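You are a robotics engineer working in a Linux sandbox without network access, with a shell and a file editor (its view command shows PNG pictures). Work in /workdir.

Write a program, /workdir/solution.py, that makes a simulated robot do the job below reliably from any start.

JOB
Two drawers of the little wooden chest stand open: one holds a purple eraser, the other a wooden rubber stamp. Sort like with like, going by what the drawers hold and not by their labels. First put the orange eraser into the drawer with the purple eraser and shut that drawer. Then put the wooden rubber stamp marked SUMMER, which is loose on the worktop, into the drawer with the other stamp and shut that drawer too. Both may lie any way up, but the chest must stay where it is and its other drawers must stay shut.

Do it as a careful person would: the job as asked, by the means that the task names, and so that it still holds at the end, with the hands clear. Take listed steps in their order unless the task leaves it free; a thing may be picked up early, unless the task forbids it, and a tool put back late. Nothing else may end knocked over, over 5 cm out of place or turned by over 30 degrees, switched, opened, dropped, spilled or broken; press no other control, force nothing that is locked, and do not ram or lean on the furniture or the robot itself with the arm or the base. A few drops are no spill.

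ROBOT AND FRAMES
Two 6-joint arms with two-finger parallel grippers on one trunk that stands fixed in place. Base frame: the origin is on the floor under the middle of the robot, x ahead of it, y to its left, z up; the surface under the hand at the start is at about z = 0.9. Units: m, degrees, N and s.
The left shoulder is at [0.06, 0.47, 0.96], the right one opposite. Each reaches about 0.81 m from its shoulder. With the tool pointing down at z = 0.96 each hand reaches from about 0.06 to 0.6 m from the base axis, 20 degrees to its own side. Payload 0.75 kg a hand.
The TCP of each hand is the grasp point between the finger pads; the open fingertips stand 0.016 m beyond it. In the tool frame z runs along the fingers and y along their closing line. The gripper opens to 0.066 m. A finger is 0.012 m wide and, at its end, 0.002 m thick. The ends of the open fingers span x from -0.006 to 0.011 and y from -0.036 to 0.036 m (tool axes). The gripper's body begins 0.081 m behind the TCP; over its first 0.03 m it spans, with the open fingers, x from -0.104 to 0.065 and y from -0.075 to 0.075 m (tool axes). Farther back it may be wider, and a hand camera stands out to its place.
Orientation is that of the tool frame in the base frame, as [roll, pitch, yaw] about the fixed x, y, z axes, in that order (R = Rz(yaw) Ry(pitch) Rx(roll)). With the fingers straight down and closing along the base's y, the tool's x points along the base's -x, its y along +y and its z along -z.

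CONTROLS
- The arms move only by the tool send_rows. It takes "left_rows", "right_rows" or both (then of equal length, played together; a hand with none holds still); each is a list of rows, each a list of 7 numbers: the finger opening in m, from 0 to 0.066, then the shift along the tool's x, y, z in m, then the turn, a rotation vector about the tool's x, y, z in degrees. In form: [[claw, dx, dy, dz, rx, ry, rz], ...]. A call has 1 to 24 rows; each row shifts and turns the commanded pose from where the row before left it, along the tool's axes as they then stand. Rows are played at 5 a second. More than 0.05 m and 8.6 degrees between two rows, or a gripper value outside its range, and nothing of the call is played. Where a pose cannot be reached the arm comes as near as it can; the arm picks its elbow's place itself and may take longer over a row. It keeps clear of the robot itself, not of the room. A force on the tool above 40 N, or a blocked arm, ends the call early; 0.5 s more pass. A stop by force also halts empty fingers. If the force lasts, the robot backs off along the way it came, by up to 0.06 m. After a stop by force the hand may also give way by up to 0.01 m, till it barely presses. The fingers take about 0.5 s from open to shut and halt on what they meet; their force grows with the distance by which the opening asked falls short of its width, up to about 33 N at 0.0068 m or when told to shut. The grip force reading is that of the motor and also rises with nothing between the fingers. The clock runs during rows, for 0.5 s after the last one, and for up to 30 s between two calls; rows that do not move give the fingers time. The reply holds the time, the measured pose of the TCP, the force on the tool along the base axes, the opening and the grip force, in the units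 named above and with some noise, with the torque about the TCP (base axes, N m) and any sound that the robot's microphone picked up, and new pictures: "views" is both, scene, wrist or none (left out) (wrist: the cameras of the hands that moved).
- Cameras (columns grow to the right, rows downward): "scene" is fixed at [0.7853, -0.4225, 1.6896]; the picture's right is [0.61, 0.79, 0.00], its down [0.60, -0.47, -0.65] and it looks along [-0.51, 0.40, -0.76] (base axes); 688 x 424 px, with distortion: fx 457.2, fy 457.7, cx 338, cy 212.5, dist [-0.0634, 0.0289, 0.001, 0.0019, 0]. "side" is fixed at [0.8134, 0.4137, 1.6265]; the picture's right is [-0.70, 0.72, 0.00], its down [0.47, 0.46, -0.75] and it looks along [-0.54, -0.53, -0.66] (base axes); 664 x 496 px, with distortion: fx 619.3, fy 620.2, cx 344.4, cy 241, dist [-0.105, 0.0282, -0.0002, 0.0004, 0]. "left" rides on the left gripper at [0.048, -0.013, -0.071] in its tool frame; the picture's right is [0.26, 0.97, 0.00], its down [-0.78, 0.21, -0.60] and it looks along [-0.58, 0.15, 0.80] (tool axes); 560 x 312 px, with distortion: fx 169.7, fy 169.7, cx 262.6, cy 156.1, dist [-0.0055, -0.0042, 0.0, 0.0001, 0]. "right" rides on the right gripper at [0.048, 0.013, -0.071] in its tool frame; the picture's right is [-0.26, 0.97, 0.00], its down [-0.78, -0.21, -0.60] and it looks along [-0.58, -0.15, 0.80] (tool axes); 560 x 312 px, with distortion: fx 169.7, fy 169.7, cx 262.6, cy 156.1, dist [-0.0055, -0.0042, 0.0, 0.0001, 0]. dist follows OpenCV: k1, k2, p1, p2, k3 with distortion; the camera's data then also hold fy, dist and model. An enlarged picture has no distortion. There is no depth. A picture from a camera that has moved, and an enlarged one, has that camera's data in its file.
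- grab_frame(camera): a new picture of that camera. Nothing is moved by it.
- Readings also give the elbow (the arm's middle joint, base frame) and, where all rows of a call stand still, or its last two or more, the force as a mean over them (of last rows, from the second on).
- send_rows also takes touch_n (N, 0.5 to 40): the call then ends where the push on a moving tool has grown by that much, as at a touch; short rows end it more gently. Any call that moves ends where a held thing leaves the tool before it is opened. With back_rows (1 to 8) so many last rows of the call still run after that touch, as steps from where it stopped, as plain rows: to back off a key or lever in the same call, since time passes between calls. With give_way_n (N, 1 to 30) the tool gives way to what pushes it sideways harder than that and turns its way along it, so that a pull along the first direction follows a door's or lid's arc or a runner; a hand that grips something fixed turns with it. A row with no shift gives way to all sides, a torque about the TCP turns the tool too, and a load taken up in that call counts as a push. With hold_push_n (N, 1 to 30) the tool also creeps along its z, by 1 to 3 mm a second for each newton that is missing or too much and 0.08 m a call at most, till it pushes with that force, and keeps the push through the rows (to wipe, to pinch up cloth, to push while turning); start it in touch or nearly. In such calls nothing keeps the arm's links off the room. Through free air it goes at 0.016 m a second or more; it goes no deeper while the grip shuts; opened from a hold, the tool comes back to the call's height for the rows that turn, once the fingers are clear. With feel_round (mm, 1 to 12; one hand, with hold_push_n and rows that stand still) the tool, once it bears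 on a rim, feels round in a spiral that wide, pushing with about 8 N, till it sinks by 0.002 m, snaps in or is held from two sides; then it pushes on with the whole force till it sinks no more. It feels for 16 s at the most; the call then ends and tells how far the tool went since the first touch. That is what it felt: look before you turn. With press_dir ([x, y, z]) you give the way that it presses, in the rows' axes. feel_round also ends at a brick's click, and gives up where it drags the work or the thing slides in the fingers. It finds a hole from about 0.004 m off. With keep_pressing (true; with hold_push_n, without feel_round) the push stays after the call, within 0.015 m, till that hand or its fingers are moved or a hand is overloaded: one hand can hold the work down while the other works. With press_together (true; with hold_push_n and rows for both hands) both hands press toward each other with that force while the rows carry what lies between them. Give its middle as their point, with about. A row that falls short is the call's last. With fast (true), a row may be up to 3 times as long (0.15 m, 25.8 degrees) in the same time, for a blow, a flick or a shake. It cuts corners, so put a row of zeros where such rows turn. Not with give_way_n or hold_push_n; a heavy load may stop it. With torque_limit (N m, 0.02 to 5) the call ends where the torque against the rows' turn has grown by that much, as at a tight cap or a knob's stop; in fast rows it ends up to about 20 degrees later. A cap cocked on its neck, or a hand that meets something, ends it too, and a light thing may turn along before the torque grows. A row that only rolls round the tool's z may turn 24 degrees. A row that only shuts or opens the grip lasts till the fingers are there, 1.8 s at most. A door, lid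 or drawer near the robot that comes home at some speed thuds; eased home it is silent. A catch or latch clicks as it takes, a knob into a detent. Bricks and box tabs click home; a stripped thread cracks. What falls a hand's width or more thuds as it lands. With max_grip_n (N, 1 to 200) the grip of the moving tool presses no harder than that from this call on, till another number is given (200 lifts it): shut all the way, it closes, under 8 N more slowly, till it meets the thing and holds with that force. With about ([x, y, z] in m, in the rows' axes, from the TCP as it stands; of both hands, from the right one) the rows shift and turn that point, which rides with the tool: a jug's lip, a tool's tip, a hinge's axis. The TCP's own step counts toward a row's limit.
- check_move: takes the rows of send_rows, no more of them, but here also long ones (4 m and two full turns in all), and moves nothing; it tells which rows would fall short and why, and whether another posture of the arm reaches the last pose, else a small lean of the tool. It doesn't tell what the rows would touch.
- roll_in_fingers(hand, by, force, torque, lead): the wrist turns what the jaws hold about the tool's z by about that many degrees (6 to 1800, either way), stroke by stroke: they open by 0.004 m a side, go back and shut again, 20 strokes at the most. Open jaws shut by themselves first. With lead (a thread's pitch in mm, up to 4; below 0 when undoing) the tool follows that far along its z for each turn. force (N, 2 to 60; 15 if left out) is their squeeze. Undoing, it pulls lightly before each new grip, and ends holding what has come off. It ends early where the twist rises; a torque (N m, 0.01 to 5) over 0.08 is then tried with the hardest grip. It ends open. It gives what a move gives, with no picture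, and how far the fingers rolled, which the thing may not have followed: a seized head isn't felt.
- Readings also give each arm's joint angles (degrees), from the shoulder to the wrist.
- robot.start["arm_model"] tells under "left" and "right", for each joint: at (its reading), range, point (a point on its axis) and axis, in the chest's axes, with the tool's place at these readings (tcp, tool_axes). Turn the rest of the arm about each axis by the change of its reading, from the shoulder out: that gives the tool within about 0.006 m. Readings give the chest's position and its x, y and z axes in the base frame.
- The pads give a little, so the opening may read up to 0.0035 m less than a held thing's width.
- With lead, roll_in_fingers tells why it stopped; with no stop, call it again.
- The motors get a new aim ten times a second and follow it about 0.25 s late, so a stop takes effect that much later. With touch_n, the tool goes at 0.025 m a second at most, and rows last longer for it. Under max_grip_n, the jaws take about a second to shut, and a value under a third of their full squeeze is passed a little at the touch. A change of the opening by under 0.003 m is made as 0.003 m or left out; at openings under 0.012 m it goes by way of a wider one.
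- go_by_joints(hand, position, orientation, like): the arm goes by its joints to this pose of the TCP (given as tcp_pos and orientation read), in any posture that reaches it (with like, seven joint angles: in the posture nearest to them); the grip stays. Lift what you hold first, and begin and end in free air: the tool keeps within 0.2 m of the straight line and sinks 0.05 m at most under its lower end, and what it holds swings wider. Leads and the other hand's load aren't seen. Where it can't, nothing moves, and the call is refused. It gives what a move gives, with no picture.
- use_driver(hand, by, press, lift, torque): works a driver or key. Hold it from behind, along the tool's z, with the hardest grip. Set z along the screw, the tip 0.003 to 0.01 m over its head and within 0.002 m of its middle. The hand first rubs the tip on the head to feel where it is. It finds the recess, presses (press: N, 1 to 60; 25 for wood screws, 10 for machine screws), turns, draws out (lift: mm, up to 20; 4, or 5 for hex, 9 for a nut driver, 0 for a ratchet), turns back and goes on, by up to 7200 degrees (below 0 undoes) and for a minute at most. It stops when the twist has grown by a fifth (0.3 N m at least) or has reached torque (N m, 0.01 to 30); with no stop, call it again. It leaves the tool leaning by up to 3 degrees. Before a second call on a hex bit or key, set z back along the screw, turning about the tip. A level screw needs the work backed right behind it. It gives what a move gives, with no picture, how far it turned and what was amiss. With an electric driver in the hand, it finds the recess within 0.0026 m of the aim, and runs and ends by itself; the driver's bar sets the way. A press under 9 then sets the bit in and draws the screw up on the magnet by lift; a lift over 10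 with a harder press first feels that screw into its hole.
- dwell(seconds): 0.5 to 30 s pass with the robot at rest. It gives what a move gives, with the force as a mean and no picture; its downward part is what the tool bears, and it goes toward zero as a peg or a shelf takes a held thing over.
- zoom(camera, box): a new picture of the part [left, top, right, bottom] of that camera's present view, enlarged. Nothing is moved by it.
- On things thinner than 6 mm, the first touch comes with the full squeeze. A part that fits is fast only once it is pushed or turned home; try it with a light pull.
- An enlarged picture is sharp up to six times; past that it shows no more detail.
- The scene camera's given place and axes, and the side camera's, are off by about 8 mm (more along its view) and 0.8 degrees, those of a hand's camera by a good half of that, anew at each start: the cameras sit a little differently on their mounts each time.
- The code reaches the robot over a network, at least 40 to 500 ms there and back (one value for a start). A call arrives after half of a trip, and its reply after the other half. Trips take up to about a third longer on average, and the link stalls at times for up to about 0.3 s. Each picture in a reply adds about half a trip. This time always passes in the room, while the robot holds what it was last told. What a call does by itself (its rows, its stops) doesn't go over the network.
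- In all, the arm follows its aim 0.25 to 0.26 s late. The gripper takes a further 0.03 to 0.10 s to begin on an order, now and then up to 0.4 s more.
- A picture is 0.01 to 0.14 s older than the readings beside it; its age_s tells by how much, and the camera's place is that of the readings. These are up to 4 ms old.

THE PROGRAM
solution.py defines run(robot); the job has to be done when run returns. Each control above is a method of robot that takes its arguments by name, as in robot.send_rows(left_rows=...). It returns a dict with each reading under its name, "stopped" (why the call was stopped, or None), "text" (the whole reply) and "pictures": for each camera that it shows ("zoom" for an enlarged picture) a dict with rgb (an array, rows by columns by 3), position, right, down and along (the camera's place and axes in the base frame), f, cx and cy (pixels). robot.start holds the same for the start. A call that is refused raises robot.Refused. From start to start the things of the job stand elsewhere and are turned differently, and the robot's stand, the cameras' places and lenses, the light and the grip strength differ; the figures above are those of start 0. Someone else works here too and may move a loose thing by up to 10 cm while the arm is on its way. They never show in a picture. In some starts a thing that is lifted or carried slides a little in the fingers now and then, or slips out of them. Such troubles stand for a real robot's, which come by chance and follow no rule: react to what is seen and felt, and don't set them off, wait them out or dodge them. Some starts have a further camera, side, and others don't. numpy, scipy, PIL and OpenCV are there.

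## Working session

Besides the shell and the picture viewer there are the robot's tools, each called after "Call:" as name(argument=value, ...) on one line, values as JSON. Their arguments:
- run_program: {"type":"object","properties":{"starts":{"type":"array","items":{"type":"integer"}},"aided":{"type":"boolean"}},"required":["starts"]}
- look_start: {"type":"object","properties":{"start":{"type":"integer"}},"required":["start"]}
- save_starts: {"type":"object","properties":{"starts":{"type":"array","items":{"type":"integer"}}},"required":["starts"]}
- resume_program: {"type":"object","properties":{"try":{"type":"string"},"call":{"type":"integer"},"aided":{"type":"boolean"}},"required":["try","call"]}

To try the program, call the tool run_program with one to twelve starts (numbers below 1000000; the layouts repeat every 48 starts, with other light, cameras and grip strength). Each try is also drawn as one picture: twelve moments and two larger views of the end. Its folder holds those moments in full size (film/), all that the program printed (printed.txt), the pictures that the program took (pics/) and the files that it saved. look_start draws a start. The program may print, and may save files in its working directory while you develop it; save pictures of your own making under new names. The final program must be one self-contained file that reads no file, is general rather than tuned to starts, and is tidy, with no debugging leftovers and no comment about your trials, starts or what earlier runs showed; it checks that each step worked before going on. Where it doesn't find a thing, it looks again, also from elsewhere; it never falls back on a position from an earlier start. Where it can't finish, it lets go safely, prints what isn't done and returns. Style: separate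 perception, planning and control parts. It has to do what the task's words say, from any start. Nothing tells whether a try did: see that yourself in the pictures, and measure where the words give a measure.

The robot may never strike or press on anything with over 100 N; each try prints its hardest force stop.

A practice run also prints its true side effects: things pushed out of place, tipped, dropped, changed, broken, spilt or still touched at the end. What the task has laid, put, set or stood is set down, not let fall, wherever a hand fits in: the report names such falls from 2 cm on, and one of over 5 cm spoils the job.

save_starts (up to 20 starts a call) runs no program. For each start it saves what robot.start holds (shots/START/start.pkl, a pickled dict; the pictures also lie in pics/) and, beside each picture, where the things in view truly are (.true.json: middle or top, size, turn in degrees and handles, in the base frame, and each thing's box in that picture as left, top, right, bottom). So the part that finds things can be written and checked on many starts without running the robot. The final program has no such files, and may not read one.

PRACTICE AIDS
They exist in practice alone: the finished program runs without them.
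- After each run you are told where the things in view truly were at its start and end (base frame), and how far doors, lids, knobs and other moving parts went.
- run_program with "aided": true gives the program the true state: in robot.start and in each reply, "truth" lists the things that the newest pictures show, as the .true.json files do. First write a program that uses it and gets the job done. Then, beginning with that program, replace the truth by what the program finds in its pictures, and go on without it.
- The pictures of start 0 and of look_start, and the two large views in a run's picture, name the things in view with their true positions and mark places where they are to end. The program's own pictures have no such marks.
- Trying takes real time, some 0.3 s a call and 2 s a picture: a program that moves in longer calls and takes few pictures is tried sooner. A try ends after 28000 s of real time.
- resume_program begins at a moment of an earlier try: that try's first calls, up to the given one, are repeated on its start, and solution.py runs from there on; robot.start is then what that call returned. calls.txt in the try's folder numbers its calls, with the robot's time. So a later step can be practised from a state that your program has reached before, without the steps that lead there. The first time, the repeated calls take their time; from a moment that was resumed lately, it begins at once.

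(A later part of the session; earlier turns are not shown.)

```bash
cd /workdir && cat > dev/summ.py <<'E'
import json,glob,pickle,sys
for s in range(48):
    try: d=pickle.load(open(f'shots/{s}/start.pkl','rb'))
    except: continue
    th={}
    for f in glob.glob(f'shots/{s}/pics/*.true.json'):
        for t in json.load(open(f))['things']:
            n=t['name']
            if n=='eraser' and t['centre'][2]>0.93: n='purple'
            th[n]=t
    g=lambda n:(*th[n]['centre'][:2],th[n].get('yaw')) if n in th else None
    op=[(n[:4],t['centre']) for n,t in th.items() if n.endswith('drawer') and t.get('now',0)>0]
    print(s,'S' if 'side' in d['pictures'] else '-','E',g('eraser'),'S',g('summer stamp'),sorted(op)[0], 'pur-sch %.3f'%(th['purple']['centre'][1]-th['school stamp']['centre'][1]) if 'purple' in th and 'school stamp' in th else '')
E
python3 dev/summ.py
cat > dev/mont.py <<'E'
import sys,cv2,numpy as np
def mont(ims,cols,scale=1.0,labels=None):
    ims=[cv2.resize(i,None,fx=scale,fy=scale,interpolation=cv2.INTER_AREA if scale<1 else cv2.INTER_CUBIC) for i in ims]
    h=max(i.shape[0] for i in ims);w=max(i.shape[1] for i in ims)
    rows=-(-len(ims)//cols)
    M=np.zeros((rows*h,cols*w,3),np.uint8)
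    for k,i in enumerate(ims):
        r,c=divmod(k,cols);M[r*h:r*h+i.shape[0],c*w:c*w+i.shape[1]]=i
        if labels: cv2.putText(M,str(labels[k]),(c*w+3,r*h+14),0,0.5,(0,255,0),1)
    return M
if __name__=='__main__':
    out,cols,scale=sys.argv[1],int(sys.argv[2]),float(sys.argv[3]);fs=sys.argv[4:]
    cv2.imwrite(out,mont([cv2.imread(f) for f in fs],cols,scale,[f.replace('shots/','').replace('/pics/',' ').replace('.png','')[-24:] for f in fs]))
E
python3 dev/mont.py /tmp/m.png 4 0.7 $(for i in 1 3 5 7 11 13 24 25 26 29 33 34 36 38 41 45; do echo shots/$i/pics/000_scene.png; done)
```

```text
0 S E (0.448, -0.297, -9.0) S (0.321, 0.223, 38.0) ('gems', [0.518, 0.05, 0.97]) pur-sch -0.078
1 S E (0.448, -0.165, -20.0) S (0.406, 0.243, 16.0) ('gems', [0.518, -0.05, 0.97]) pur-sch -0.078
2 S E (0.389, -0.231, -40.0) S (0.349, 0.214, -122.0) ('gems', [0.518, 0.0, 0.97]) pur-sch -0.078
3 S E (0.461, -0.113, 129.0) S (0.462, 0.293, -14.0) ('gems', [0.568, 0.1, 0.97]) pur-sch -0.078
4 S E (0.381, -0.256, -101.0) S (0.483, 0.164, -55.0) ('gems', [0.518, 0.05, 0.97]) 
5 S E (0.522, -0.294, 50.0) S (0.47, 0.028, 167.0) ('gems', [0.518, -0.05, 0.97]) pur-sch -0.078
6 S E (0.405, -0.201, 151.0) S (0.518, 0.125, -26.0) ('gems', [0.518, -0.05, 0.97]) pur-sch -0.078
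7 S E (0.447, -0.313, -138.0) S (0.474, 0.022, -64.0) ('gems', [0.518, -0.05, 0.97]) pur-sch -0.078
8 S E (0.499, -0.109, 102.0) S (0.362, 0.173, 165.0) ('gems', [0.518, 0.05, 0.97]) pur-sch -0.078
9 S E (0.425, -0.196, -156.0) S (0.369, 0.149, 72.0) ('gems', [0.518, -0.05, 0.97]) pur-sch -0.078
10 S E (0.416, -0.158, -45.0) S (0.435, 0.213, 143.0) ('gems', [0.518, -0.05, 0.97]) pur-sch -0.078
11 S E (0.355, -0.09, 140.0) S (0.373, 0.226, 43.0) ('gems', [0.518, 0.05, 0.97]) pur-sch -0.078
12 S E (0.433, -0.124, -110.0) S (0.47, 0.189, 104.0) ('gems', [0.518, 0.0, 0.97]) pur-sch -0.078
13 S E (0.344, -0.252, 96.0) S (0.405, 0.153, 139.0) ('gems', [0.518, -0.05, 0.97]) pur-sch -0.078
14 S E (0.453, -0.156, -24.0) S (0.434, 0.263, -82.0) ('gems', [0.518, 0.15, 0.97]) pur-sch -0.078
15 S E (0.473, 0.286, -39.0) S (0.364, 0.708, 74.0) ('gems', [0.518, 0.55, 0.97]) pur-sch -0.078
16 S E (0.476, -0.316, 33.0) S (0.414, -0.008, 26.0) ('gems', [0.518, -0.1, 0.97]) pur-sch -0.078
17 S E (0.401, -0.194, -113.0) S (0.5, 0.124, -43.0) ('gems', [0.568, -0.05, 0.97]) pur-sch -0.078
18 S E (0.339, -0.174, -144.0) S (0.483, 0.189, 56.0) ('gems', [0.518, -0.05, 0.97]) pur-sch -0.078
19 S E (0.406, -0.295, 145.0) S (0.484, -0.072, -100.0) ('gems', [0.518, -0.1, 0.97]) pur-sch -0.078
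20 S E (0.384, -0.195, 45.0) S (0.461, 0.244, -74.0) ('gems', [0.518, 0.05, 0.97]) pur-sch -0.078
21 S E (0.506, -0.254, -93.0) S (0.323, 0.233, -117.0) ('gems', [0.518, 0.05, 0.97]) pur-sch -0.078
22 S E (0.414, -0.197, -14.0) S (0.312, 0.156, -1.0) ('gems', [0.518, -0.05, 0.97]) pur-sch -0.078
23 S E (0.426, -0.326, -165.0) S (0.399, 0.227, 153.0) ('gems', [0.518, -0.05, 0.97]) pur-sch -0.078
24 S E (0.354, -0.082, -20.0) S (0.524, 0.305, 160.0) ('gems', [0.518, 0.15, 0.97]) pur-sch -0.078
25 S E (0.361, -0.135, 87.0) S (0.472, 0.197, -137.0) ('gems', [0.518, 0.05, 0.97]) pur-sch -0.078
26 S E (0.42, -0.376, -2.0) S (0.491, 0.175, -33.0) ('gems', [0.518, -0.05, 0.97]) pur-sch -0.078
27 S E (0.49, -0.286, -80.0) S (0.481, 0.287, 108.0) ('gems', [0.518, 0.05, 0.97]) 
28 S E (0.382, -0.256, -32.0) S (0.521, 0.222, 94.0) ('gems', [0.568, -0.05, 0.97]) pur-sch -0.078
29 S E (0.414, -0.195, -121.0) S (0.336, 0.256, 157.0) ('gems', [0.518, 0.15, 0.97]) pur-sch -0.078
30 S E (0.387, -0.254, -100.0) S (0.349, 0.289, 106.0) ('gems', [0.518, 0.05, 0.97]) pur-sch -0.078
31 S E (0.421, -0.274, 162.0) S (0.402, 0.11, 151.0) ('gems', [0.518, -0.05, 0.97]) pur-sch -0.078
32 S E (0.318, -0.031, -38.0) S (0.47, 0.242, 57.0) ('gems', [0.518, 0.15, 0.97]) pur-sch -0.078
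33 S E (0.433, -0.164, 22.0) S (0.362, 0.126, 165.0) ('gems', [0.518, -0.05, 0.97]) pur-sch -0.078
34 S E (0.399, -0.329, -36.0) S (0.485, 0.185, 96.0) ('gems', [0.518, -0.1, 0.97]) pur-sch -0.078
35 S E (0.437, -0.17, 53.0) S (0.503, 0.154, 168.0) ('gems', [0.568, 0.1, 0.97]) pur-sch -0.078
36 S E (0.494, -0.19, -23.0) S (0.441, 0.025, 66.0) ('gems', [0.568, -0.05, 0.97]) pur-sch -0.078
37 S E (0.489, -0.26, 168.0) S (0.334, 0.007, -110.0) ('gems', [0.518, -0.05, 0.97]) pur-sch -0.078
38 S E (0.477, -0.214, 94.0) S (0.405, 0.07, -33.0) ('gems', [0.518, -0.05, 0.97]) pur-sch -0.078
39 S E (0.504, -0.334, -66.0) S (0.502, 0.157, 128.0) ('gems', [0.518, -0.05, 0.97]) pur-sch -0.078
40 S E (0.323, -0.318, -88.0) S (0.434, 0.24, 177.0) ('gems', [0.518, -0.05, 0.97]) pur-sch -0.078
41 S E (0.392, -0.073, 64.0) S (0.486, 0.231, 108.0) ('gems', [0.518, 0.15, 0.97]) pur-sch -0.078
42 S E (0.356, -0.108, -67.0) S (0.387, 0.128, 155.0) ('gems', [0.518, 0.05, 0.97]) pur-sch -0.078
43 S E (0.369, -0.238, 0.0) S (0.511, -0.083, -176.0) ('gems', [0.568, -0.1, 0.97]) pur-sch -0.078
44 S E (0.318, -0.24, -39.0) S (0.378, 0.131, -164.0) ('gems', [0.518, -0.05, 0.97]) pur-sch -0.078
45 S E (0.469, -0.17, -76.0) S (0.552, 0.114, 162.0) ('gems', [0.518, -0.05, 0.97]) pur-sch -0.078
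46 S E (0.33, -0.302, -129.0) S (0.427, 0.234, -173.0) ('gems', [0.518, -0.05, 0.97]) pur-sch -0.078
47 S E (0.413, -0.155, 27.0) S (0.462, 0.11, 89.0) ('gems', [0.518, -0.05, 0.97]) pur-sch -0.078
```

View /tmp/m.png

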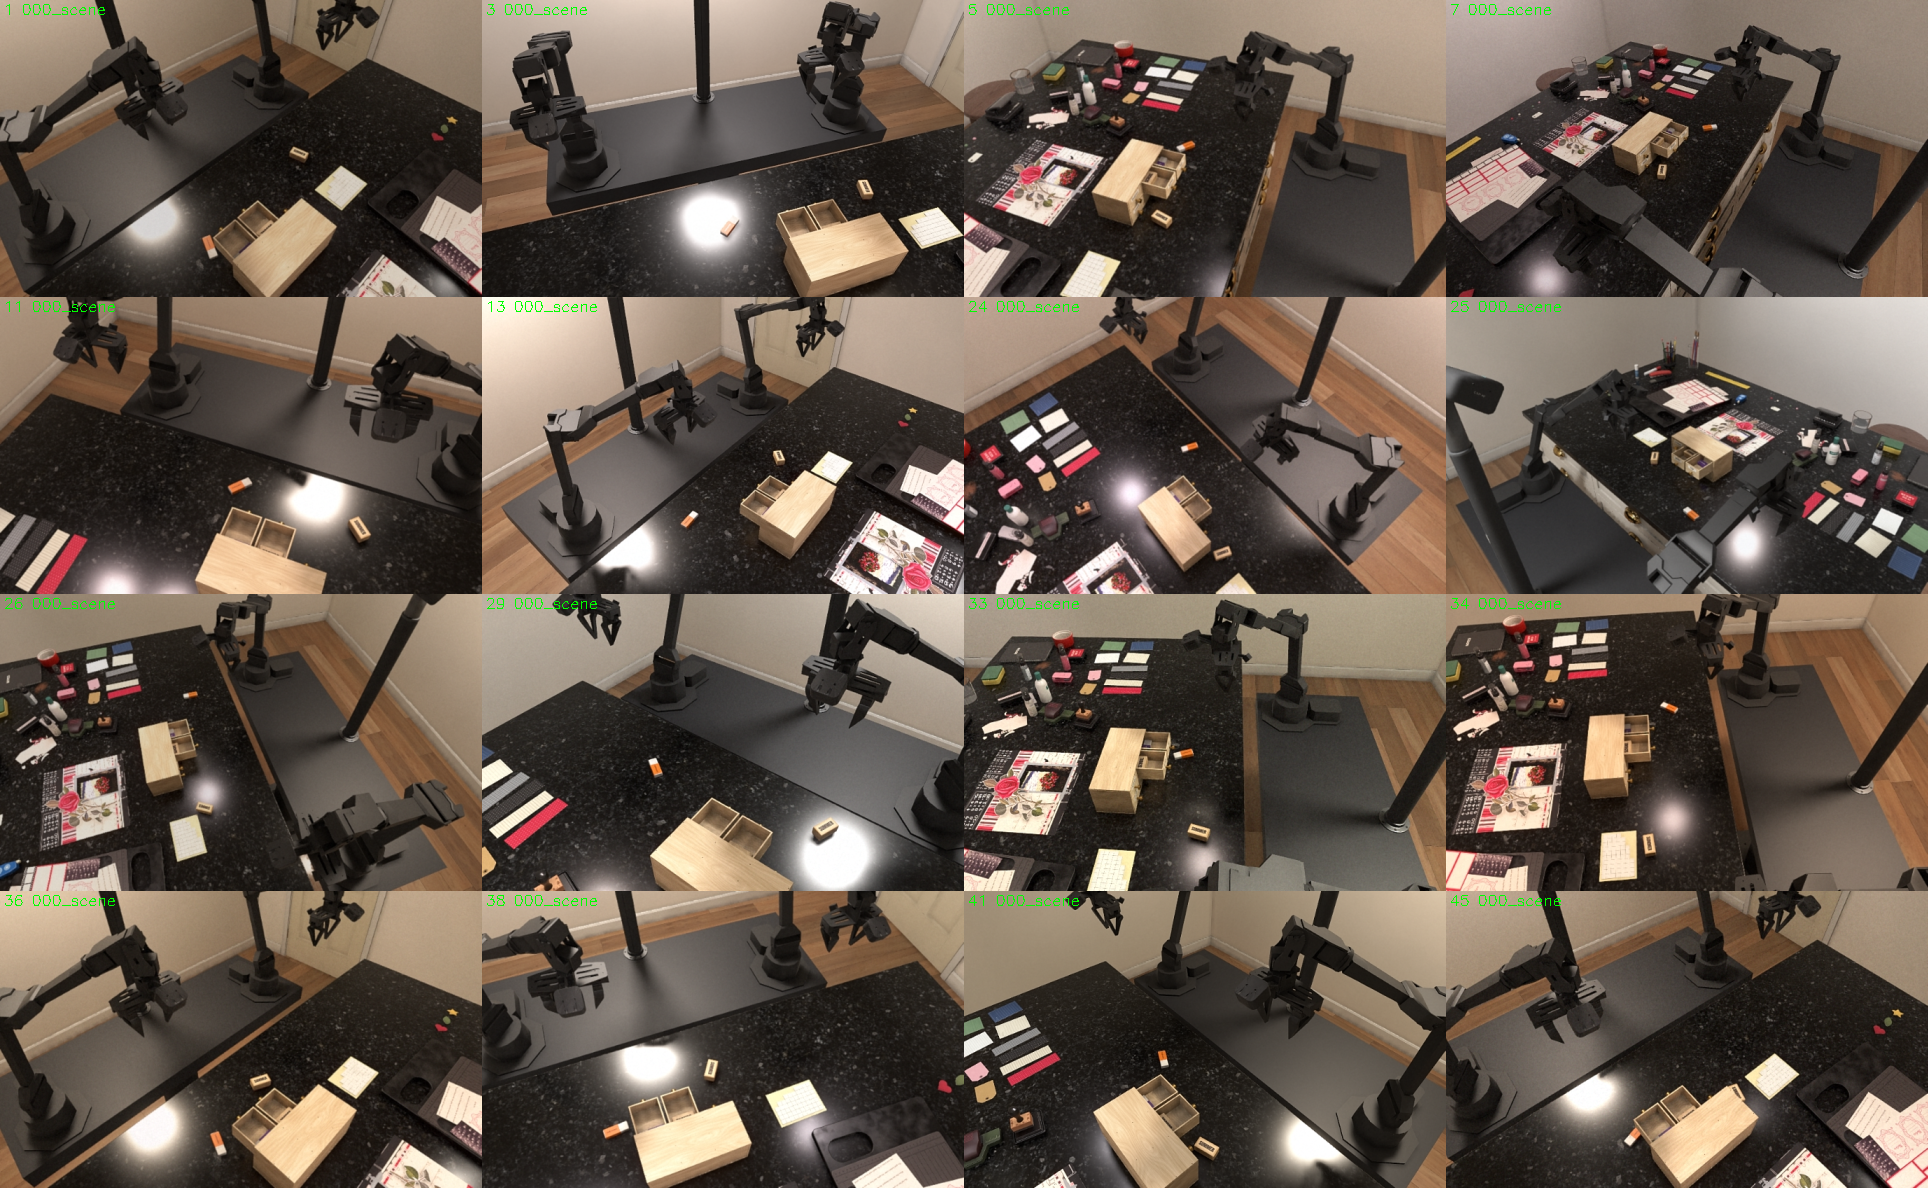

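```bash
cd /workdir && python3 dev/mont.py /tmp/m.png 3 0.9 shots/15/pics/000_{scene,side,left}.png shots/19/pics/000_{scene,side,right}.png shots/45/pics/000_{side,left,right}.png
```

```text
(no output)
```

View /tmp/m.png

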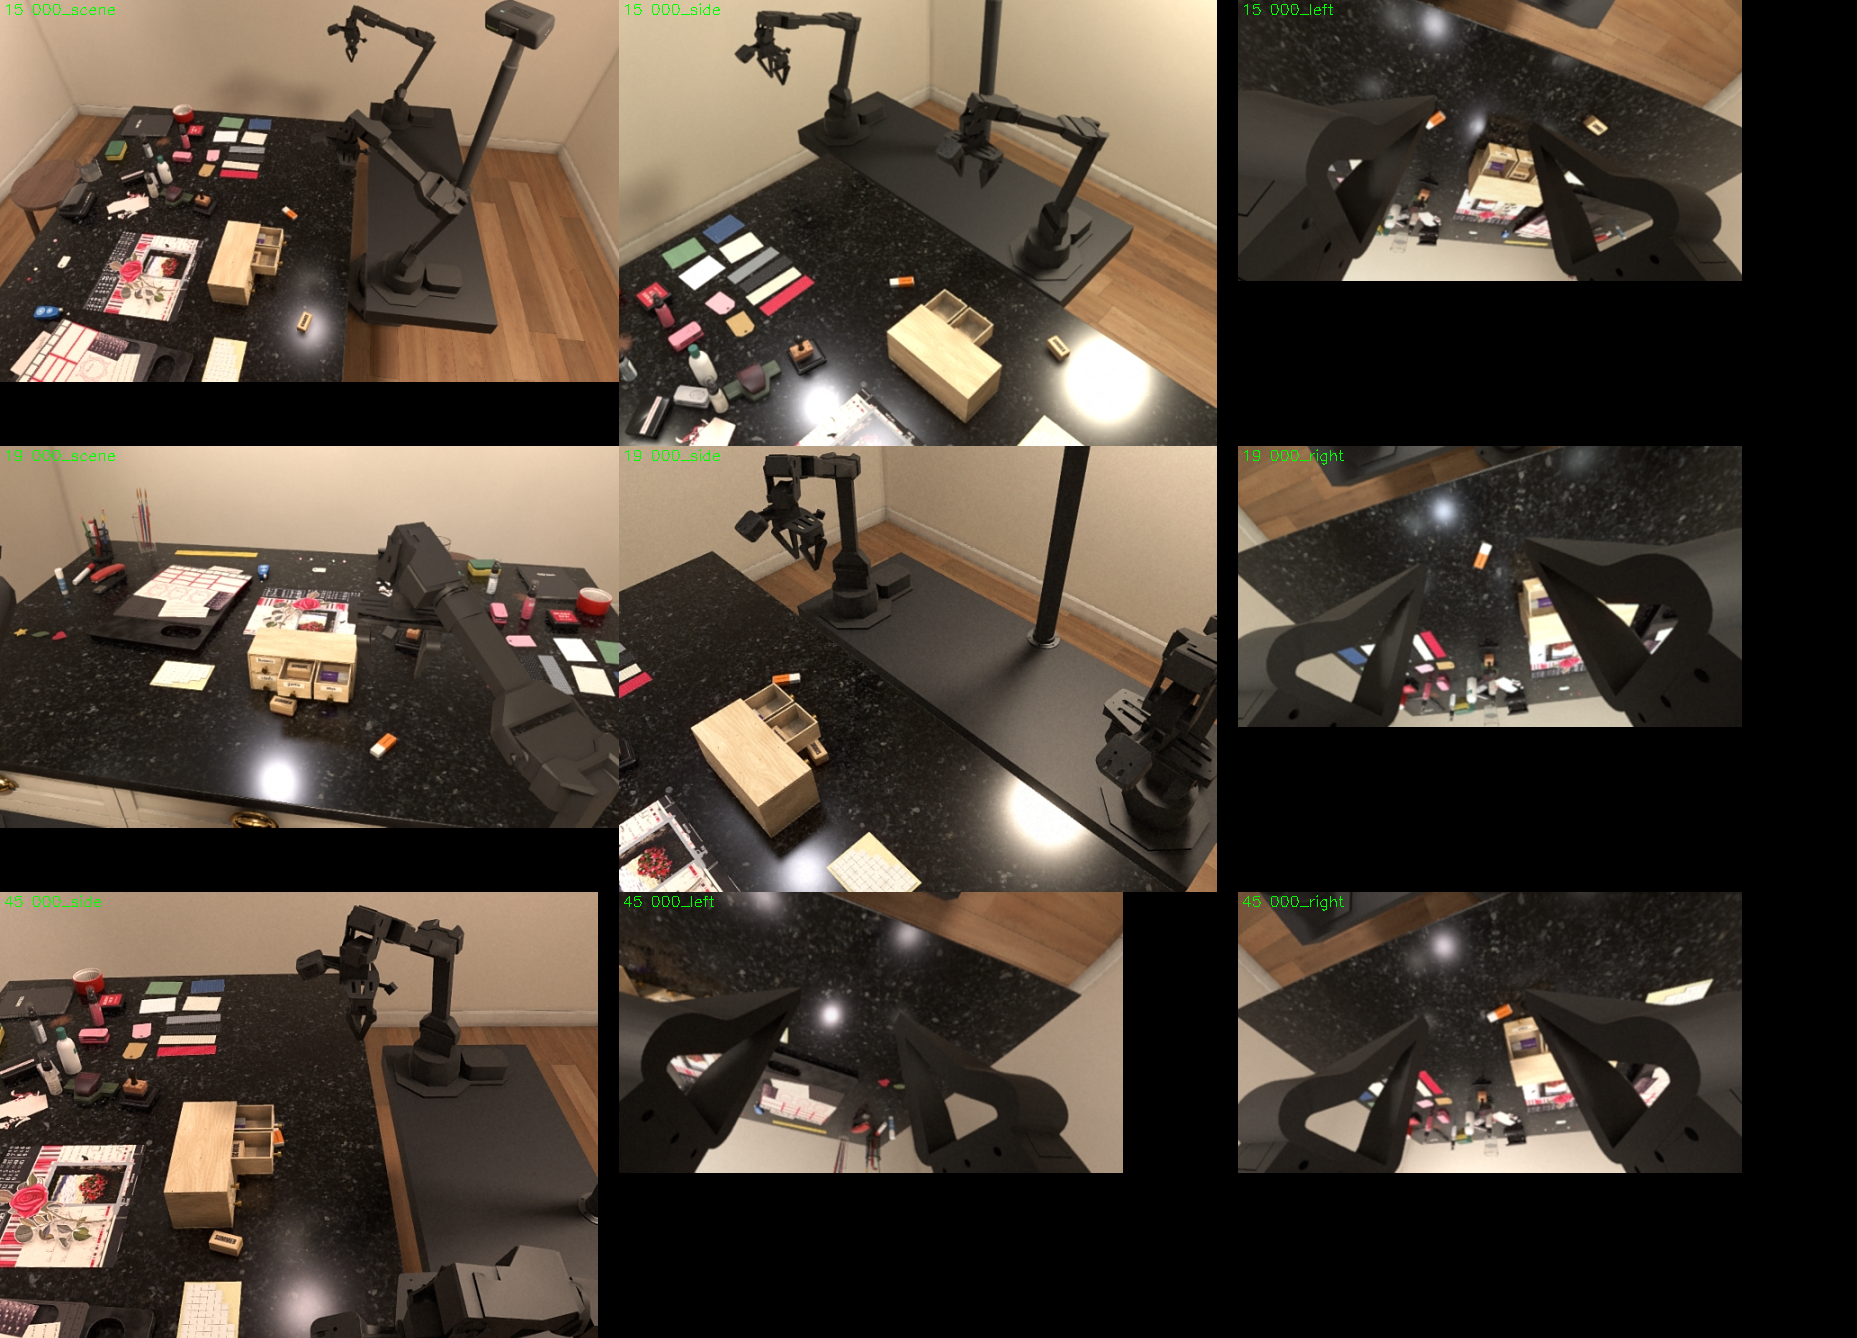

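```bash
cd /workdir
cat > solution.py <<'E'
import numpy as np, pickle, time
from scipy.spatial.transform import Rotation as Rot
def RR(o): return Rot.from_euler('xyz',o,degrees=True).as_matrix()
LOG=[]
def run(robot):
    st=robot.start
    cmd={h:(np.array(st[h+'_tcp_pos']),RR(st[h+'_orientation'])) for h in('left','right')}
    def log(tag,r):
        LOG.append((tag,{k:v for k,v in r.items()}))
        return r
    def go(h,p,R,g=0.066,step=0.03,rest=2,**kw):
        p0,R0=cmd[h];p=np.array(p,float)
        rv=Rot.from_matrix(R0.T@R).as_rotvec()
        n=int(max(1,np.ceil(np.linalg.norm(p-p0)/step),np.ceil(np.degrees(np.linalg.norm(rv))/7)))
        rows=[];Rk=R0
        for k in range(n):
            rows.append([g,*(Rk.T@(p-p0)/n),*np.degrees(rv/n)]);Rk=Rk@Rot.from_rotvec(rv/n).as_matrix()
        rows+=[[g,0,0,0,0,0,0]]*rest
        for i in range(0,len(rows),24):
            r=robot.send_rows(**{h+'_rows':[list(map(float,x)) for x in rows[i:i+24]]},**kw)
        cmd[h]=(p,R)
        e=np.degrees(Rot.from_matrix(RR(r[h+'_orientation'])@R.T).as_rotvec())
        print(h,p,'err mm',np.round(1000*(np.array(r[h+'_tcp_pos'])-p),1),'deg',np.round(e,1),'F',r[h+'_force'],r['stopped'],'t',r['t'])
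        return log('go',r)
    def zoom_at(cam,P,half):
        c=st['pictures'][cam];d=np.array(P)-c['position'];z=d@c['along']
        u=c['cx']+c['f']*(d@c['right'])/z;v=c['cy']+c['f']*(d@c['down'])/z;s=c['f']*half/z
        r=robot.zoom(camera=cam,box=[int(u-s),int(v-s),int(u+s),int(v+s)]);return log('zoom'+cam,r)
    D=RR([180,0,180])
    r=zoom_at('scene',[.56,.05,.96],.16);print(r['text']);print({k:(v if k!='rgb' else v.shape) for k,v in r['pictures']['zoom'].items()});print(r.keys())
    zoom_at('side',[.56,.05,.96],.16)
    go('left',[.3,.4,1.18],D)
    r=go('right',[.40,-.05,1.10],D,views='wrist');print(r['text']);print(r.get('truth'))
    r=log('z',robot.zoom(camera='right',box=[160,60,400,260]));print({k:(v if k!='rgb' else v.shape) for k,v in r['pictures']['zoom'].items()})
    r=log('z',robot.zoom(camera='right',box=[0,0,560,312]));print({k:(v if k!='rgb' else v.shape) for k,v in r['pictures']['zoom'].items()})
    go('right',[.49,-.03,1.05],D,views='wrist')
    log('z',robot.zoom(camera='right',box=[160,30,400,230]))
    zoom_at('side',[.49,-.03,1.10],.14);zoom_at('scene',[.49,-.03,1.10],.14)
    go('right',[.40,-.03,1.05],D)
    go('right',[.40,-.0,0.97],Rot.from_euler('y',-30,degrees=True).as_matrix()@D,views='wrist')
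    log('z',robot.zoom(camera='right',box=[160,30,400,230]))
    go('right',[.40,-.03,1.08],D)
    for k in range(5): go('right',[.40+.002*(k+1),-.03,1.08],D)
    for k in range(5): go('right',[.41-.002*(k+1),-.03,1.08],D)
    for k in range(5): go('right',[.40,-.03+.002*(k+1),1.08],D)
    for k in range(5): go('right',[.40,-.02,1.08-.002*(k+1)],D)
    for k in range(5): go('right',[.40,-.02,1.07+.002*(k+1)],D)
    pickle.dump(LOG,open('log.pkl','wb'))
E
```

```text
(no output)
```

Call:
run_program(starts=[0], aided=true)

```text
start 0: the program crashed; ended at 0 s after 2 calls; force stops 0; side effects: none; picture: runs/004_start0/film.png
truly, at the start (base frame, m): eraser middle [0.448, -0.297, 0.906], turned -9.0 degrees; inside of the tags drawer top [0.521, -0.029, 0.958], turned -90.0 degrees; tags drawer middle [0.518, -0.029, 0.97], slid to 0.075 (shut 0.0, open 0.075); summer stamp middle [0.321, 0.223, 0.913], turned 38.0 degrees; inside of the gems drawer top [0.521, 0.05, 0.958], turned -90.0 degrees; gems drawer middle [0.518, 0.05, 0.97], slid to 0.075 (shut 0.0, open 0.075); school stamp middle [0.54, 0.05, 0.971], turned -90.0 degrees; eraser middle [0.54, -0.028, 0.964], turned -90.0 degrees; buttons drawer middle [0.593, 0.129, 0.97], slid to 0.0 (shut 0.0, open 0.075); trim chest middle [0.6, 0.05, 0.952], turned -90.0 degrees; studs drawer middle [0.593, 0.129, 0.92], slid to 0.0 (shut 0.0, open 0.075); foam square middle [0.558, 0.306, 0.901], turned -90.0 degrees
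truly, at the end (base frame, m): eraser middle [0.448, -0.297, 0.906], turned -9.0 degrees; inside of the tags drawer top [0.521, -0.029, 0.958], turned -90.0 degrees; tags drawer middle [0.518, -0.029, 0.97], slid to 0.075 (shut 0.0, open 0.075); summer stamp middle [0.321, 0.223, 0.913], turned 38.0 degrees; inside of the gems drawer top [0.521, 0.05, 0.958], turned -90.0 degrees; gems drawer middle [0.518, 0.05, 0.97], slid to 0.075 (shut 0.0, open 0.075); school stamp middle [0.54, 0.05, 0.971], turned -90.0 degrees; eraser middle [0.54, -0.028, 0.964], turned -90.0 degrees; buttons drawer middle [0.593, 0.129, 0.97], slid to 0.0 (shut 0.0, open 0.075); trim chest middle [0.6, 0.05, 0.952], turned -90.0 degrees; studs drawer middle [0.593, 0.129, 0.92], slid to 0.0 (shut 0.0, open 0.075); foam square middle [0.558, 0.306, 0.901], turned -90.0 degrees
truly, parts that move: tags drawer slides from 0 (shut) to 75 (open) mm: 75 at the start, 75 to 75 on the way, 75 at the end; gems drawer slides from 0 (shut) to 75 (open) mm: 75 at the start, 75 to 75 on the way, 75 at the end; buttons drawer slides from 0 (shut) to 75 (open) mm: 0 at the start, 0 to 0 on the way, 0 at the end; studs drawer slides from 0 (shut) to 75 (open) mm: 0 at the start, 0 to 0 on the way, 0 at the end
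2.43 times; it has an f, cx and cy of its own
{'position': array([ 0.7853, -0.4225,  1.6896]), 'right': array([0.6143, 0.7891, 0.    ]), 'down': array([ 0.6002, -0.4672, -0.6492]), 'along': array([-0.5123,  0.3988, -0.7606]), 'f': 1109.3, 'cx': 39.5, 'cy': 57.6, 'age_s': 0.097, 'rgb': (420, 688, 3)}
dict_keys(['stopped', 'text', '2.43 times; it has an f, cx and cy of its own', 'truth', 'pictures'])
Traceback (most recent call last):
  File "solution.py", line 31, in run
    zoom_at('side',[.56,.05,.96],.16)
    ~~~~~~~^^^^^^^^^^^^^^^^^^^^^^^^^^
  File "solution.py", line 28, in zoom_at
    r=robot.zoom(camera=cam,box=[int(u-s),int(v-s),int(u+s),int(v+s)]);return log('zoom'+cam,r)
Refused: 546 is not a number from 0 to 496
```

```bash
cd /workdir && python3 - <<'E'
s=open('solution.py').read()
s=s.replace("box=[int(u-s),int(v-s),int(u+s),int(v+s)])","box=[max(0,int(u-s)),max(0,int(v-s*.7)),min(c['rgb'].shape[1],int(u+s)),min(c['rgb'].shape[0],int(v+s*.7))])")
s=s.replace(";print(r.get('truth'))","")
open('solution.py','w').write(s)
E
```

```text
(no output)
```

Call:
run_program(starts=[0], aided=true)

```text
start 0: the program ran to its end; ended at 43 s after 39 calls; force stops 0; side effects: none; picture: runs/005_start0/film.png
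truly, at the start (base frame, m): eraser middle [0.448, -0.297, 0.906], turned -9.0 degrees; inside of the tags drawer top [0.521, -0.029, 0.958], turned -90.0 degrees; tags drawer middle [0.518, -0.029, 0.97], slid to 0.075 (shut 0.0, open 0.075); summer stamp middle [0.321, 0.223, 0.913], turned 38.0 degrees; inside of the gems drawer top [0.521, 0.05, 0.958], turned -90.0 degrees; gems drawer middle [0.518, 0.05, 0.97], slid to 0.075 (shut 0.0, open 0.075); school stamp middle [0.54, 0.05, 0.971], turned -90.0 degrees; eraser middle [0.54, -0.028, 0.964], turned -90.0 degrees; buttons drawer middle [0.593, 0.129, 0.97], slid to 0.0 (shut 0.0, open 0.075); trim chest middle [0.6, 0.05, 0.952], turned -90.0 degrees; studs drawer middle [0.593, 0.129, 0.92], slid to 0.0 (shut 0.0, open 0.075); foam square middle [0.558, 0.306, 0.901], turned -90.0 degrees
truly, at the end (base frame, m): eraser middle [0.448, -0.297, 0.906], turned -9.0 degrees; inside of the tags drawer top [0.521, -0.029, 0.958], turned -90.0 degrees; tags drawer middle [0.518, -0.029, 0.97], slid to 0.075 (shut 0.0, open 0.075); summer stamp middle [0.321, 0.223, 0.913], turned 38.0 degrees; inside of the gems drawer top [0.521, 0.05, 0.958], turned -90.0 degrees; gems drawer middle [0.518, 0.05, 0.97], slid to 0.075 (shut 0.0, open 0.075); foam square middle [0.533, 0.406, 0.901], turned -90.0 degrees; foam square middle [0.533, 0.393, 0.901], turned -90.0 degrees; foam square middle [0.533, 0.381, 0.901], turned -90.0 degrees; foam square middle [0.533, 0.368, 0.901], turned -90.0 degrees; eraser middle [0.54, -0.028, 0.964], turned -90.0 degrees; foam square middle [0.545, 0.406, 0.901], turned -90.0 degrees; foam square middle [0.545, 0.393, 0.901], turned -90.0 degrees; foam square middle [0.545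, 0.381, 0.901], turned -90.0 degrees; foam square middle [0.545, 0.368, 0.901], turned -90.0 degrees; foam square middle [0.545, 0.356, 0.901], turned -90.0 degrees
truly, parts that move: tags drawer slides from 0 (shut) to 75 (open) mm: 75 at the start, 75 to 75 on the way, 75 at the end; gems drawer slides from 0 (shut) to 75 (open) mm: 75 at the start, 75 to 75 on the way, 75 at the end; buttons drawer slides from 0 (shut) to 75 (open) mm: 0 at the start, 0 to 0 on the way, 0 at the end; studs drawer slides from 0 (shut) to 75 (open) mm: 0 at the start, 0 to 0 on the way, 0 at the end
t 16.3
right [ 0.408 -0.03   1.08 ] err mm [-159.9  -58.8   92.6] deg [ 0.3 -0.4 -0.1] F [-10.9, -21.9, -20.3] None t 17.5
right [ 0.41 -0.03  1.08] err mm [-160.1  -59.6   92.6] deg [ 0.3 -0.4 -0.2] F [-10.8, -17.8, -17.6] None t 18.8
right [ 0.408 -0.03   1.08 ] err mm [-158.1  -59.7   92.7] deg [ 0.3 -0.4 -0.2] F [-7.3, -14.5, -13.7] None t 20.0
right [ 0.406 -0.03   1.08 ] err mm [-157.1  -59.4   91.3] deg [-0.  -0.3 -0.1] F [5.5, 11.7, 12.7] None t 21.2
right [ 0.404 -0.03   1.08 ] err mm [-156.8  -58.4   88.8] deg [-0.4 -0.1 -0.1] F [8.6, 16.2, 15.8] None t 22.4
right [ 0.402 -0.03   1.08 ] err mm [-156.7  -57.7   88.6] deg [-0.4 -0.1 -0.1] F [0.2, -0.2, -0.7] None t 23.7
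right [ 0.4  -0.03  1.08] err mm [-155.8  -56.9   87. ] deg [-0.6  0.  -0.1] F [10.7, 18.6, 16.9] None t 24.9
right [ 0.4   -0.028  1.08 ] err mm [-157.1  -58.4   88.2] deg [-0.4 -0.1 -0.1] F [-5.9, -14.7, -17.0] None t 26.1
right [ 0.4   -0.026  1.08 ] err mm [-157.2  -60.3   91.5] deg [-0.  -0.3 -0.1] F [-7.6, -19.6, -19.6] None t 27.3
right [ 0.4   -0.024  1.08 ] err mm [-157.   -61.1   93.1] deg [ 0.3 -0.4 -0.1] F [-10.3, -23.3, -20.6] None t 28.5
right [ 0.4   -0.022  1.08 ] err mm [-157.4  -60.9   94.1] deg [ 0.3 -0.4 -0.1] F [-9.5, -23.3, -21.4] None t 29.7
right [ 0.4  -0.02  1.08] err mm [-157.6  -60.9   95. ] deg [ 0.3 -0.4 -0.1] F [-9.5, -23.6, -21.8] None t 31.1
right [ 0.4   -0.02   1.078] err mm [-157.6  -60.8   97. ] deg [ 0.3 -0.4 -0.1] F [-3.1, -8.6, -3.5] None t 32.3
right [ 0.4   -0.02   1.076] err mm [-156.4  -58.2   91.5] deg [-0.1 -0.2 -0.1] F [7.3, 14.1, 14.7] None t 33.5
right [ 0.4   -0.02   1.074] err mm [-155.9  -56.6   86.1] deg [-0.8  0.1 -0.1] F [11.7, 21.2, 17.6] None t 34.7
right [ 0.4   -0.02   1.072] err mm [-155.2  -54.9   82.8] deg [-1.1  0.2 -0.1] F [11.9, 25.1, 18.6] None t 36.0
right [ 0.4  -0.02  1.07] err mm [-155.   -53.8   81.8] deg [-1.2  0.3 -0.1] F [13.5, 25.9, 19.2] None t 37.2
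right [ 0.4   -0.02   1.072] err mm [-155.4  -54.5   80.9] deg [-1.2  0.3 -0.1] F [-1.6, -6.3, -11.7] None t 38.4
right [ 0.4   -0.02   1.074] err mm [-156.2  -56.3   86. ] deg [-0.7  0.  -0.1] F [-4.9, -13.0, -14.9] None t 39.6
right [ 0.4   -0.02   1.076] err mm [-156.9  -56.9   85.8] deg [-0.6  0.  -0.1] F [-2.7, -8.3, -10.3] None t 40.9
right [ 0.4   -0.02   1.078] err mm [-158.   -58.3   90. ] deg [-0.1 -0.2 -0.1] F [-0.5, -1.0, -0.5] None t 42.1
right [ 0.4  -0.02  1.08] err mm [-158.5  -59.4   90.4] deg [-0.  -0.3 -0.1] F [-10.1, -19.6, -19.5] None t 43.3
```

```bash
cd /workdir && ls runs/005_start0 runs/005_start0/pics; head -60 runs/005_start0/printed.txt | cut -c1-420; cut -c1-200 runs/005_start0/calls.txt | head -20
```

```text
runs/005_start0:
calls.txt
film
film.png
log.pkl
pics
printed.txt
solution.py

runs/005_start0/pics:
000_left.json
000_left.png
000_right.json
000_right.png
000_scene.json
000_scene.png
000_side.json
000_side.png
001_zoom.json
001_zoom.png
002_zoom.json
002_zoom.png
004_right.json
004_right.png
005_zoom.json
005_zoom.png
006_zoom.json
006_zoom.png
007_right.json
007_right.png
009_zoom.json
009_zoom.png
010_zoom.json
010_zoom.png
011_zoom.json
011_zoom.png
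013_right.json
013_right.png
014_zoom.json
014_zoom.png
3.49 times; it has an f, cx and cy of its own
{'position': array([ 0.7853, -0.4225,  1.6896]), 'right': array([0.6143, 0.7891, 0.    ]), 'down': array([ 0.6002, -0.4672, -0.6492]), 'along': array([-0.5123,  0.3988, -0.7606]), 'f': 1595.7, 'cx': -93.3, 'cy': -8.6, 'age_s': 0.087, 'rgb': (420, 688, 3)}
dict_keys(['stopped', 'text', '3.49 times; it has an f, cx and cy of its own', 'truth', 'pictures'])
left [0.3  0.4  1.18] err mm [ 3.9  1.3 -3.1] deg [-0.5  0.8  0.2] F [10.8, -4.4, 9.5] None t 3.4
right [ 0.4  -0.05  1.1 ] err mm [-90.5 -44.4  60.2] deg [-0.2 -0.   0.3] F [-12.9, -17.8, -15.8] None t 4.6
t: 4.6
left_tcp_pos: [0.3038, 0.4013, 1.1768]
left_orientation: [-179.5, -0.8, -179.8]
left_force: [10.0, -4.8, 9.4]
left_torque: [0.17, 0.21, 0.07]
left_grip_width: 0.0659
left_finger_force: 0.0
left_joint angles: [15.2, -15.6, 0.0, 83.7, 0.7, 112.5, 15.7]
left_elbow: [0.0379, 0.476, 1.2649]
right_tcp_pos: [0.3095, -0.0944, 1.1602]
right_orientation: [-179.8, 0.0, -179.7]
right_force: [-12.9, -17.8, -15.8]
right_torque: [0.4, -0.17, 0.01]
right_grip_width: 0.0659
right_finger_force: 0.1
right_joint angles: [56.5, 32.0, 0.0, 21.9, -0.1, 126.3, 56.1]
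right_elbow: [0.1759, -0.296, 1.1828]
right hand out of reach, approached as far as the arm can: row 3 (row 3: joint 5 at its end (1 is at the shoulder); short by 0.027 m and 0.0 degrees)
right joints allow a turn about the tool's z of: [110.0, -230.0]
chest position: [-0.0001, 0.0001, 0.96]
chest axes: [[1.0, 0.0, 0.0], [0.0, 1.0, 0.0], [0.0, 0.0, 1.0]]
{'position': array([ 0.2599, -0.0825,  1.2314]), 'right': array([ 0.2519,  0.9677, -0.0044]), 'down': array([ 0.7767, -0.1994,  0.5976]), 'along': array([ 0.5773, -0.154 , -0.8018]), 'f': 262.1, 'cx': 252.5, 'cy': 149.7, 'age_s': 0.023, 'rgb': (312, 560, 3)}
{'position': array([ 0.2599, -0.0825,  1.2315]), 'right': array([ 0.252 ,  0.9677, -0.0044]), 'down': array([ 0.7766, -0.1995,  0.5976]), 'along': array([ 0.5774, -0.1539, -0.8018]), 'f': 142.9, 'cx': 252.0, 'cy': 156.0, 'age_s': 0.026, 'rgb': (312, 560, 3)}
right [ 0.49 -0.03  1.05] err mm [-159.8  -60.8   96.3] deg [-0.2 -0.   0.3] F [-9.7, -11.5, -6.7] None t 6.0
right [ 0.4  -0.03  1.05] err mm [-154.6  -57.3   82.8] deg [-1.1  0.5  0.1] F [11.7, 22.1, 15.5] None t 8.2
right [ 0.4  -0.    0.97] err mm [-158.6  -56.5   85.7] deg [-1.  -0.  -0.2] F [3.2, 16.6, 5.7] None t 10.2
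right [ 0.4  -0.03  1.08] err mm [-160.6  -59.6   92.9] deg [ 0.3 -0.5  0. ] F [-11.3, -20.8, -21.3] None t 12.5
right [ 0.402 -0.03   1.08 ] err mm [-160.9  -59.1   92.8] deg [ 0.3 -0.5 -0.2] F [-10.8, -21.2, -19.8] None t 13.7
right [ 0.404 -0.03   1.08 ] err mm [-159.5  -59.1   93. ] deg [ 0.3 -0.5 -0.1] F [-11.2, -21.8, -19.7] None t 14.9
right [ 0.406 -0.03   1.08 ] err mm [-160.5  -59.    92.8] deg [ 0.3 -0.5 -0.1] F [-10.8, -21.5, -19.9] None t 16.3
right [ 0.408 -0.03   1.08 ] err mm [-159.9  -58.8   92.6] deg [ 0.3 -0.4 -0.1] F [-10.9, -21.9, -20.3] None t 17.5
right [ 0.41 -0.03  1.08] err mm [-160.1  -59.6   92.6] deg [ 0.3 -0.4 -0.2] F [-10.8, -17.8, -17.6] None t 18.8
right [ 0.408 -0.03   1.08 ] err mm [-158.1  -59.7   92.7] deg [ 0.3 -0.4 -0.2] F [-7.3, -14.5, -13.7] None t 20.0
right [ 0.406 -0.03   1.08 ] err mm [-157.1  -59.4   91.3] deg [-0.  -0.3 -0.1] F [5.5, 11.7, 12.7] None t 21.2
right [ 0.404 -0.03   1.08 ] err mm [-156.8  -58.4   88.8] deg [-0.4 -0.1 -0.1] F [8.6, 16.2, 15.8] None t 22.4
right [ 0.402 -0.03   1.08 ] err mm [-156.7  -57.7   88.6] deg [-0.4 -0.1 -0.1] F [0.2, -0.2, -0.7] None t 23.7
right [ 0.4  -0.03  1.08] err mm [-155.8  -56.9   87. ] deg [-0.6  0.  -0.1] F [10.7, 18.6, 16.9] None t 24.9
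right [ 0.4   -0.028  1.08 ] err mm [-157.1  -58.4   88.2] deg [-0.4 -0.1 -0.1] F [-5.9, -14.7, -17.0] None t 26.1
right [ 0.4   -0.026  1.08 ] err mm [-157.2  -60.3   91.5] deg [-0.  -0.3 -0.1] F [-7.6, -19.6, -19.6] None t 27.3
right [ 0.4   -0.024  1.08 ] err mm [-157.   -61.1   93.1] deg [ 0.3 -0.4 -0.1] F [-10.3, -23.3, -20.6] None t 28.5
right [ 0.4   -0.022  1.08 ] err mm [-157.4  -60.9   94.1] deg [ 0.3 -0.4 -0.1] F [-9.5, -23.3, -21.4] None t 29.7
right [ 0.4  -0.02  1.08] err mm [-157.6  -60.9   95. ] deg [ 0.3 -0.4 -0.1] F [-9.5, -23.6, -21.8] None t 31.1
right [ 0.4   -0.02   1.078] err mm [-157.6  -60.8   97. ] deg [ 0.3 -0.4 -0.1] F [-3.1, -8.6, -3.5] None t 32.3
right [ 0.4   -0.02   1.076] err mm [-156.4  -58.2   91.5] deg [-0.1 -0.2 -0.1] F [7.3, 14.1, 14.7] None t 33.5
right [ 0.4   -0.02   1.074] err mm [-155.9  -56.6   86.1] deg [-0.8  0.1 -0.1] F [11.7, 21.2, 17.6] None t 34.7
right [ 0.4   -0.02   1.072] err mm [-155.2  -54.9   82.8] deg [-1.1  0.2 -0.1] F [11.9, 25.1, 18.6] None t 36.0
right [ 0.4  -0.02  1.07] err mm [-155.   -53.8   81.8] deg [-1.2  0.3 -0.1] F [13.5, 25.9, 19.2] None t 37.2
right [ 0.4   -0.02   1.072] err mm [-155.4  -54.5   80.9] deg [-1.2  0.3 -0.1] F [-1.6, -6.3, -11.7] None t 38.4
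right [ 0.4   -0.02   1.074] err mm [-156.2  -56.3   86. ] deg [-0.7  0.  -0.1] F [-4.9, -13.0, -14.9] None t 39.6
right [ 0.4   -0.02   1.076] err mm [-156.9  -56.9   85.8] deg [-0.6  0.  -0.1] F [-2.7, -8.3, -10.3] None t 40.9
right [ 0.4   -0.02   1.078] err mm [-158.   -58.3   90. ] deg [-0.1 -0.2 -0.1] F [-0.5, -1.0, -0.5] None t 42.1
right [ 0.4  -0.02  1.08] err mm [-158.5  -59.4   90.4] deg [-0.  -0.3 -0.1] F [-10.1, -19.6, -19.5] None t 43.3
1 0.1 s zoom
2 0.3 s zoom
3 3.4 s send_rows
4 4.6 s send_rows
5 4.7 s zoom
6 4.9 s zoom
7 6.0 s send_rows
8 6.2 s zoom
9 6.3 s zoom
10 6.5 s zoom
11 8.2 s send_rows
12 10.2 s send_rows
13 10.4 s zoom
14 12.5 s send_rows
15 13.7 s send_rows
16 14.9 s send_rows
17 16.3 s send_rows
18 17.5 s send_rows
19 18.8 s send_rows
20 20.0 s send_rows
```

```bash
cd /workdir && python3 dev/mont.py /tmp/m.png 2 1.3 runs/005_start0/pics/{001_zoom,002_zoom,009_zoom,014_zoom}.png
```

```text
(no output)
```

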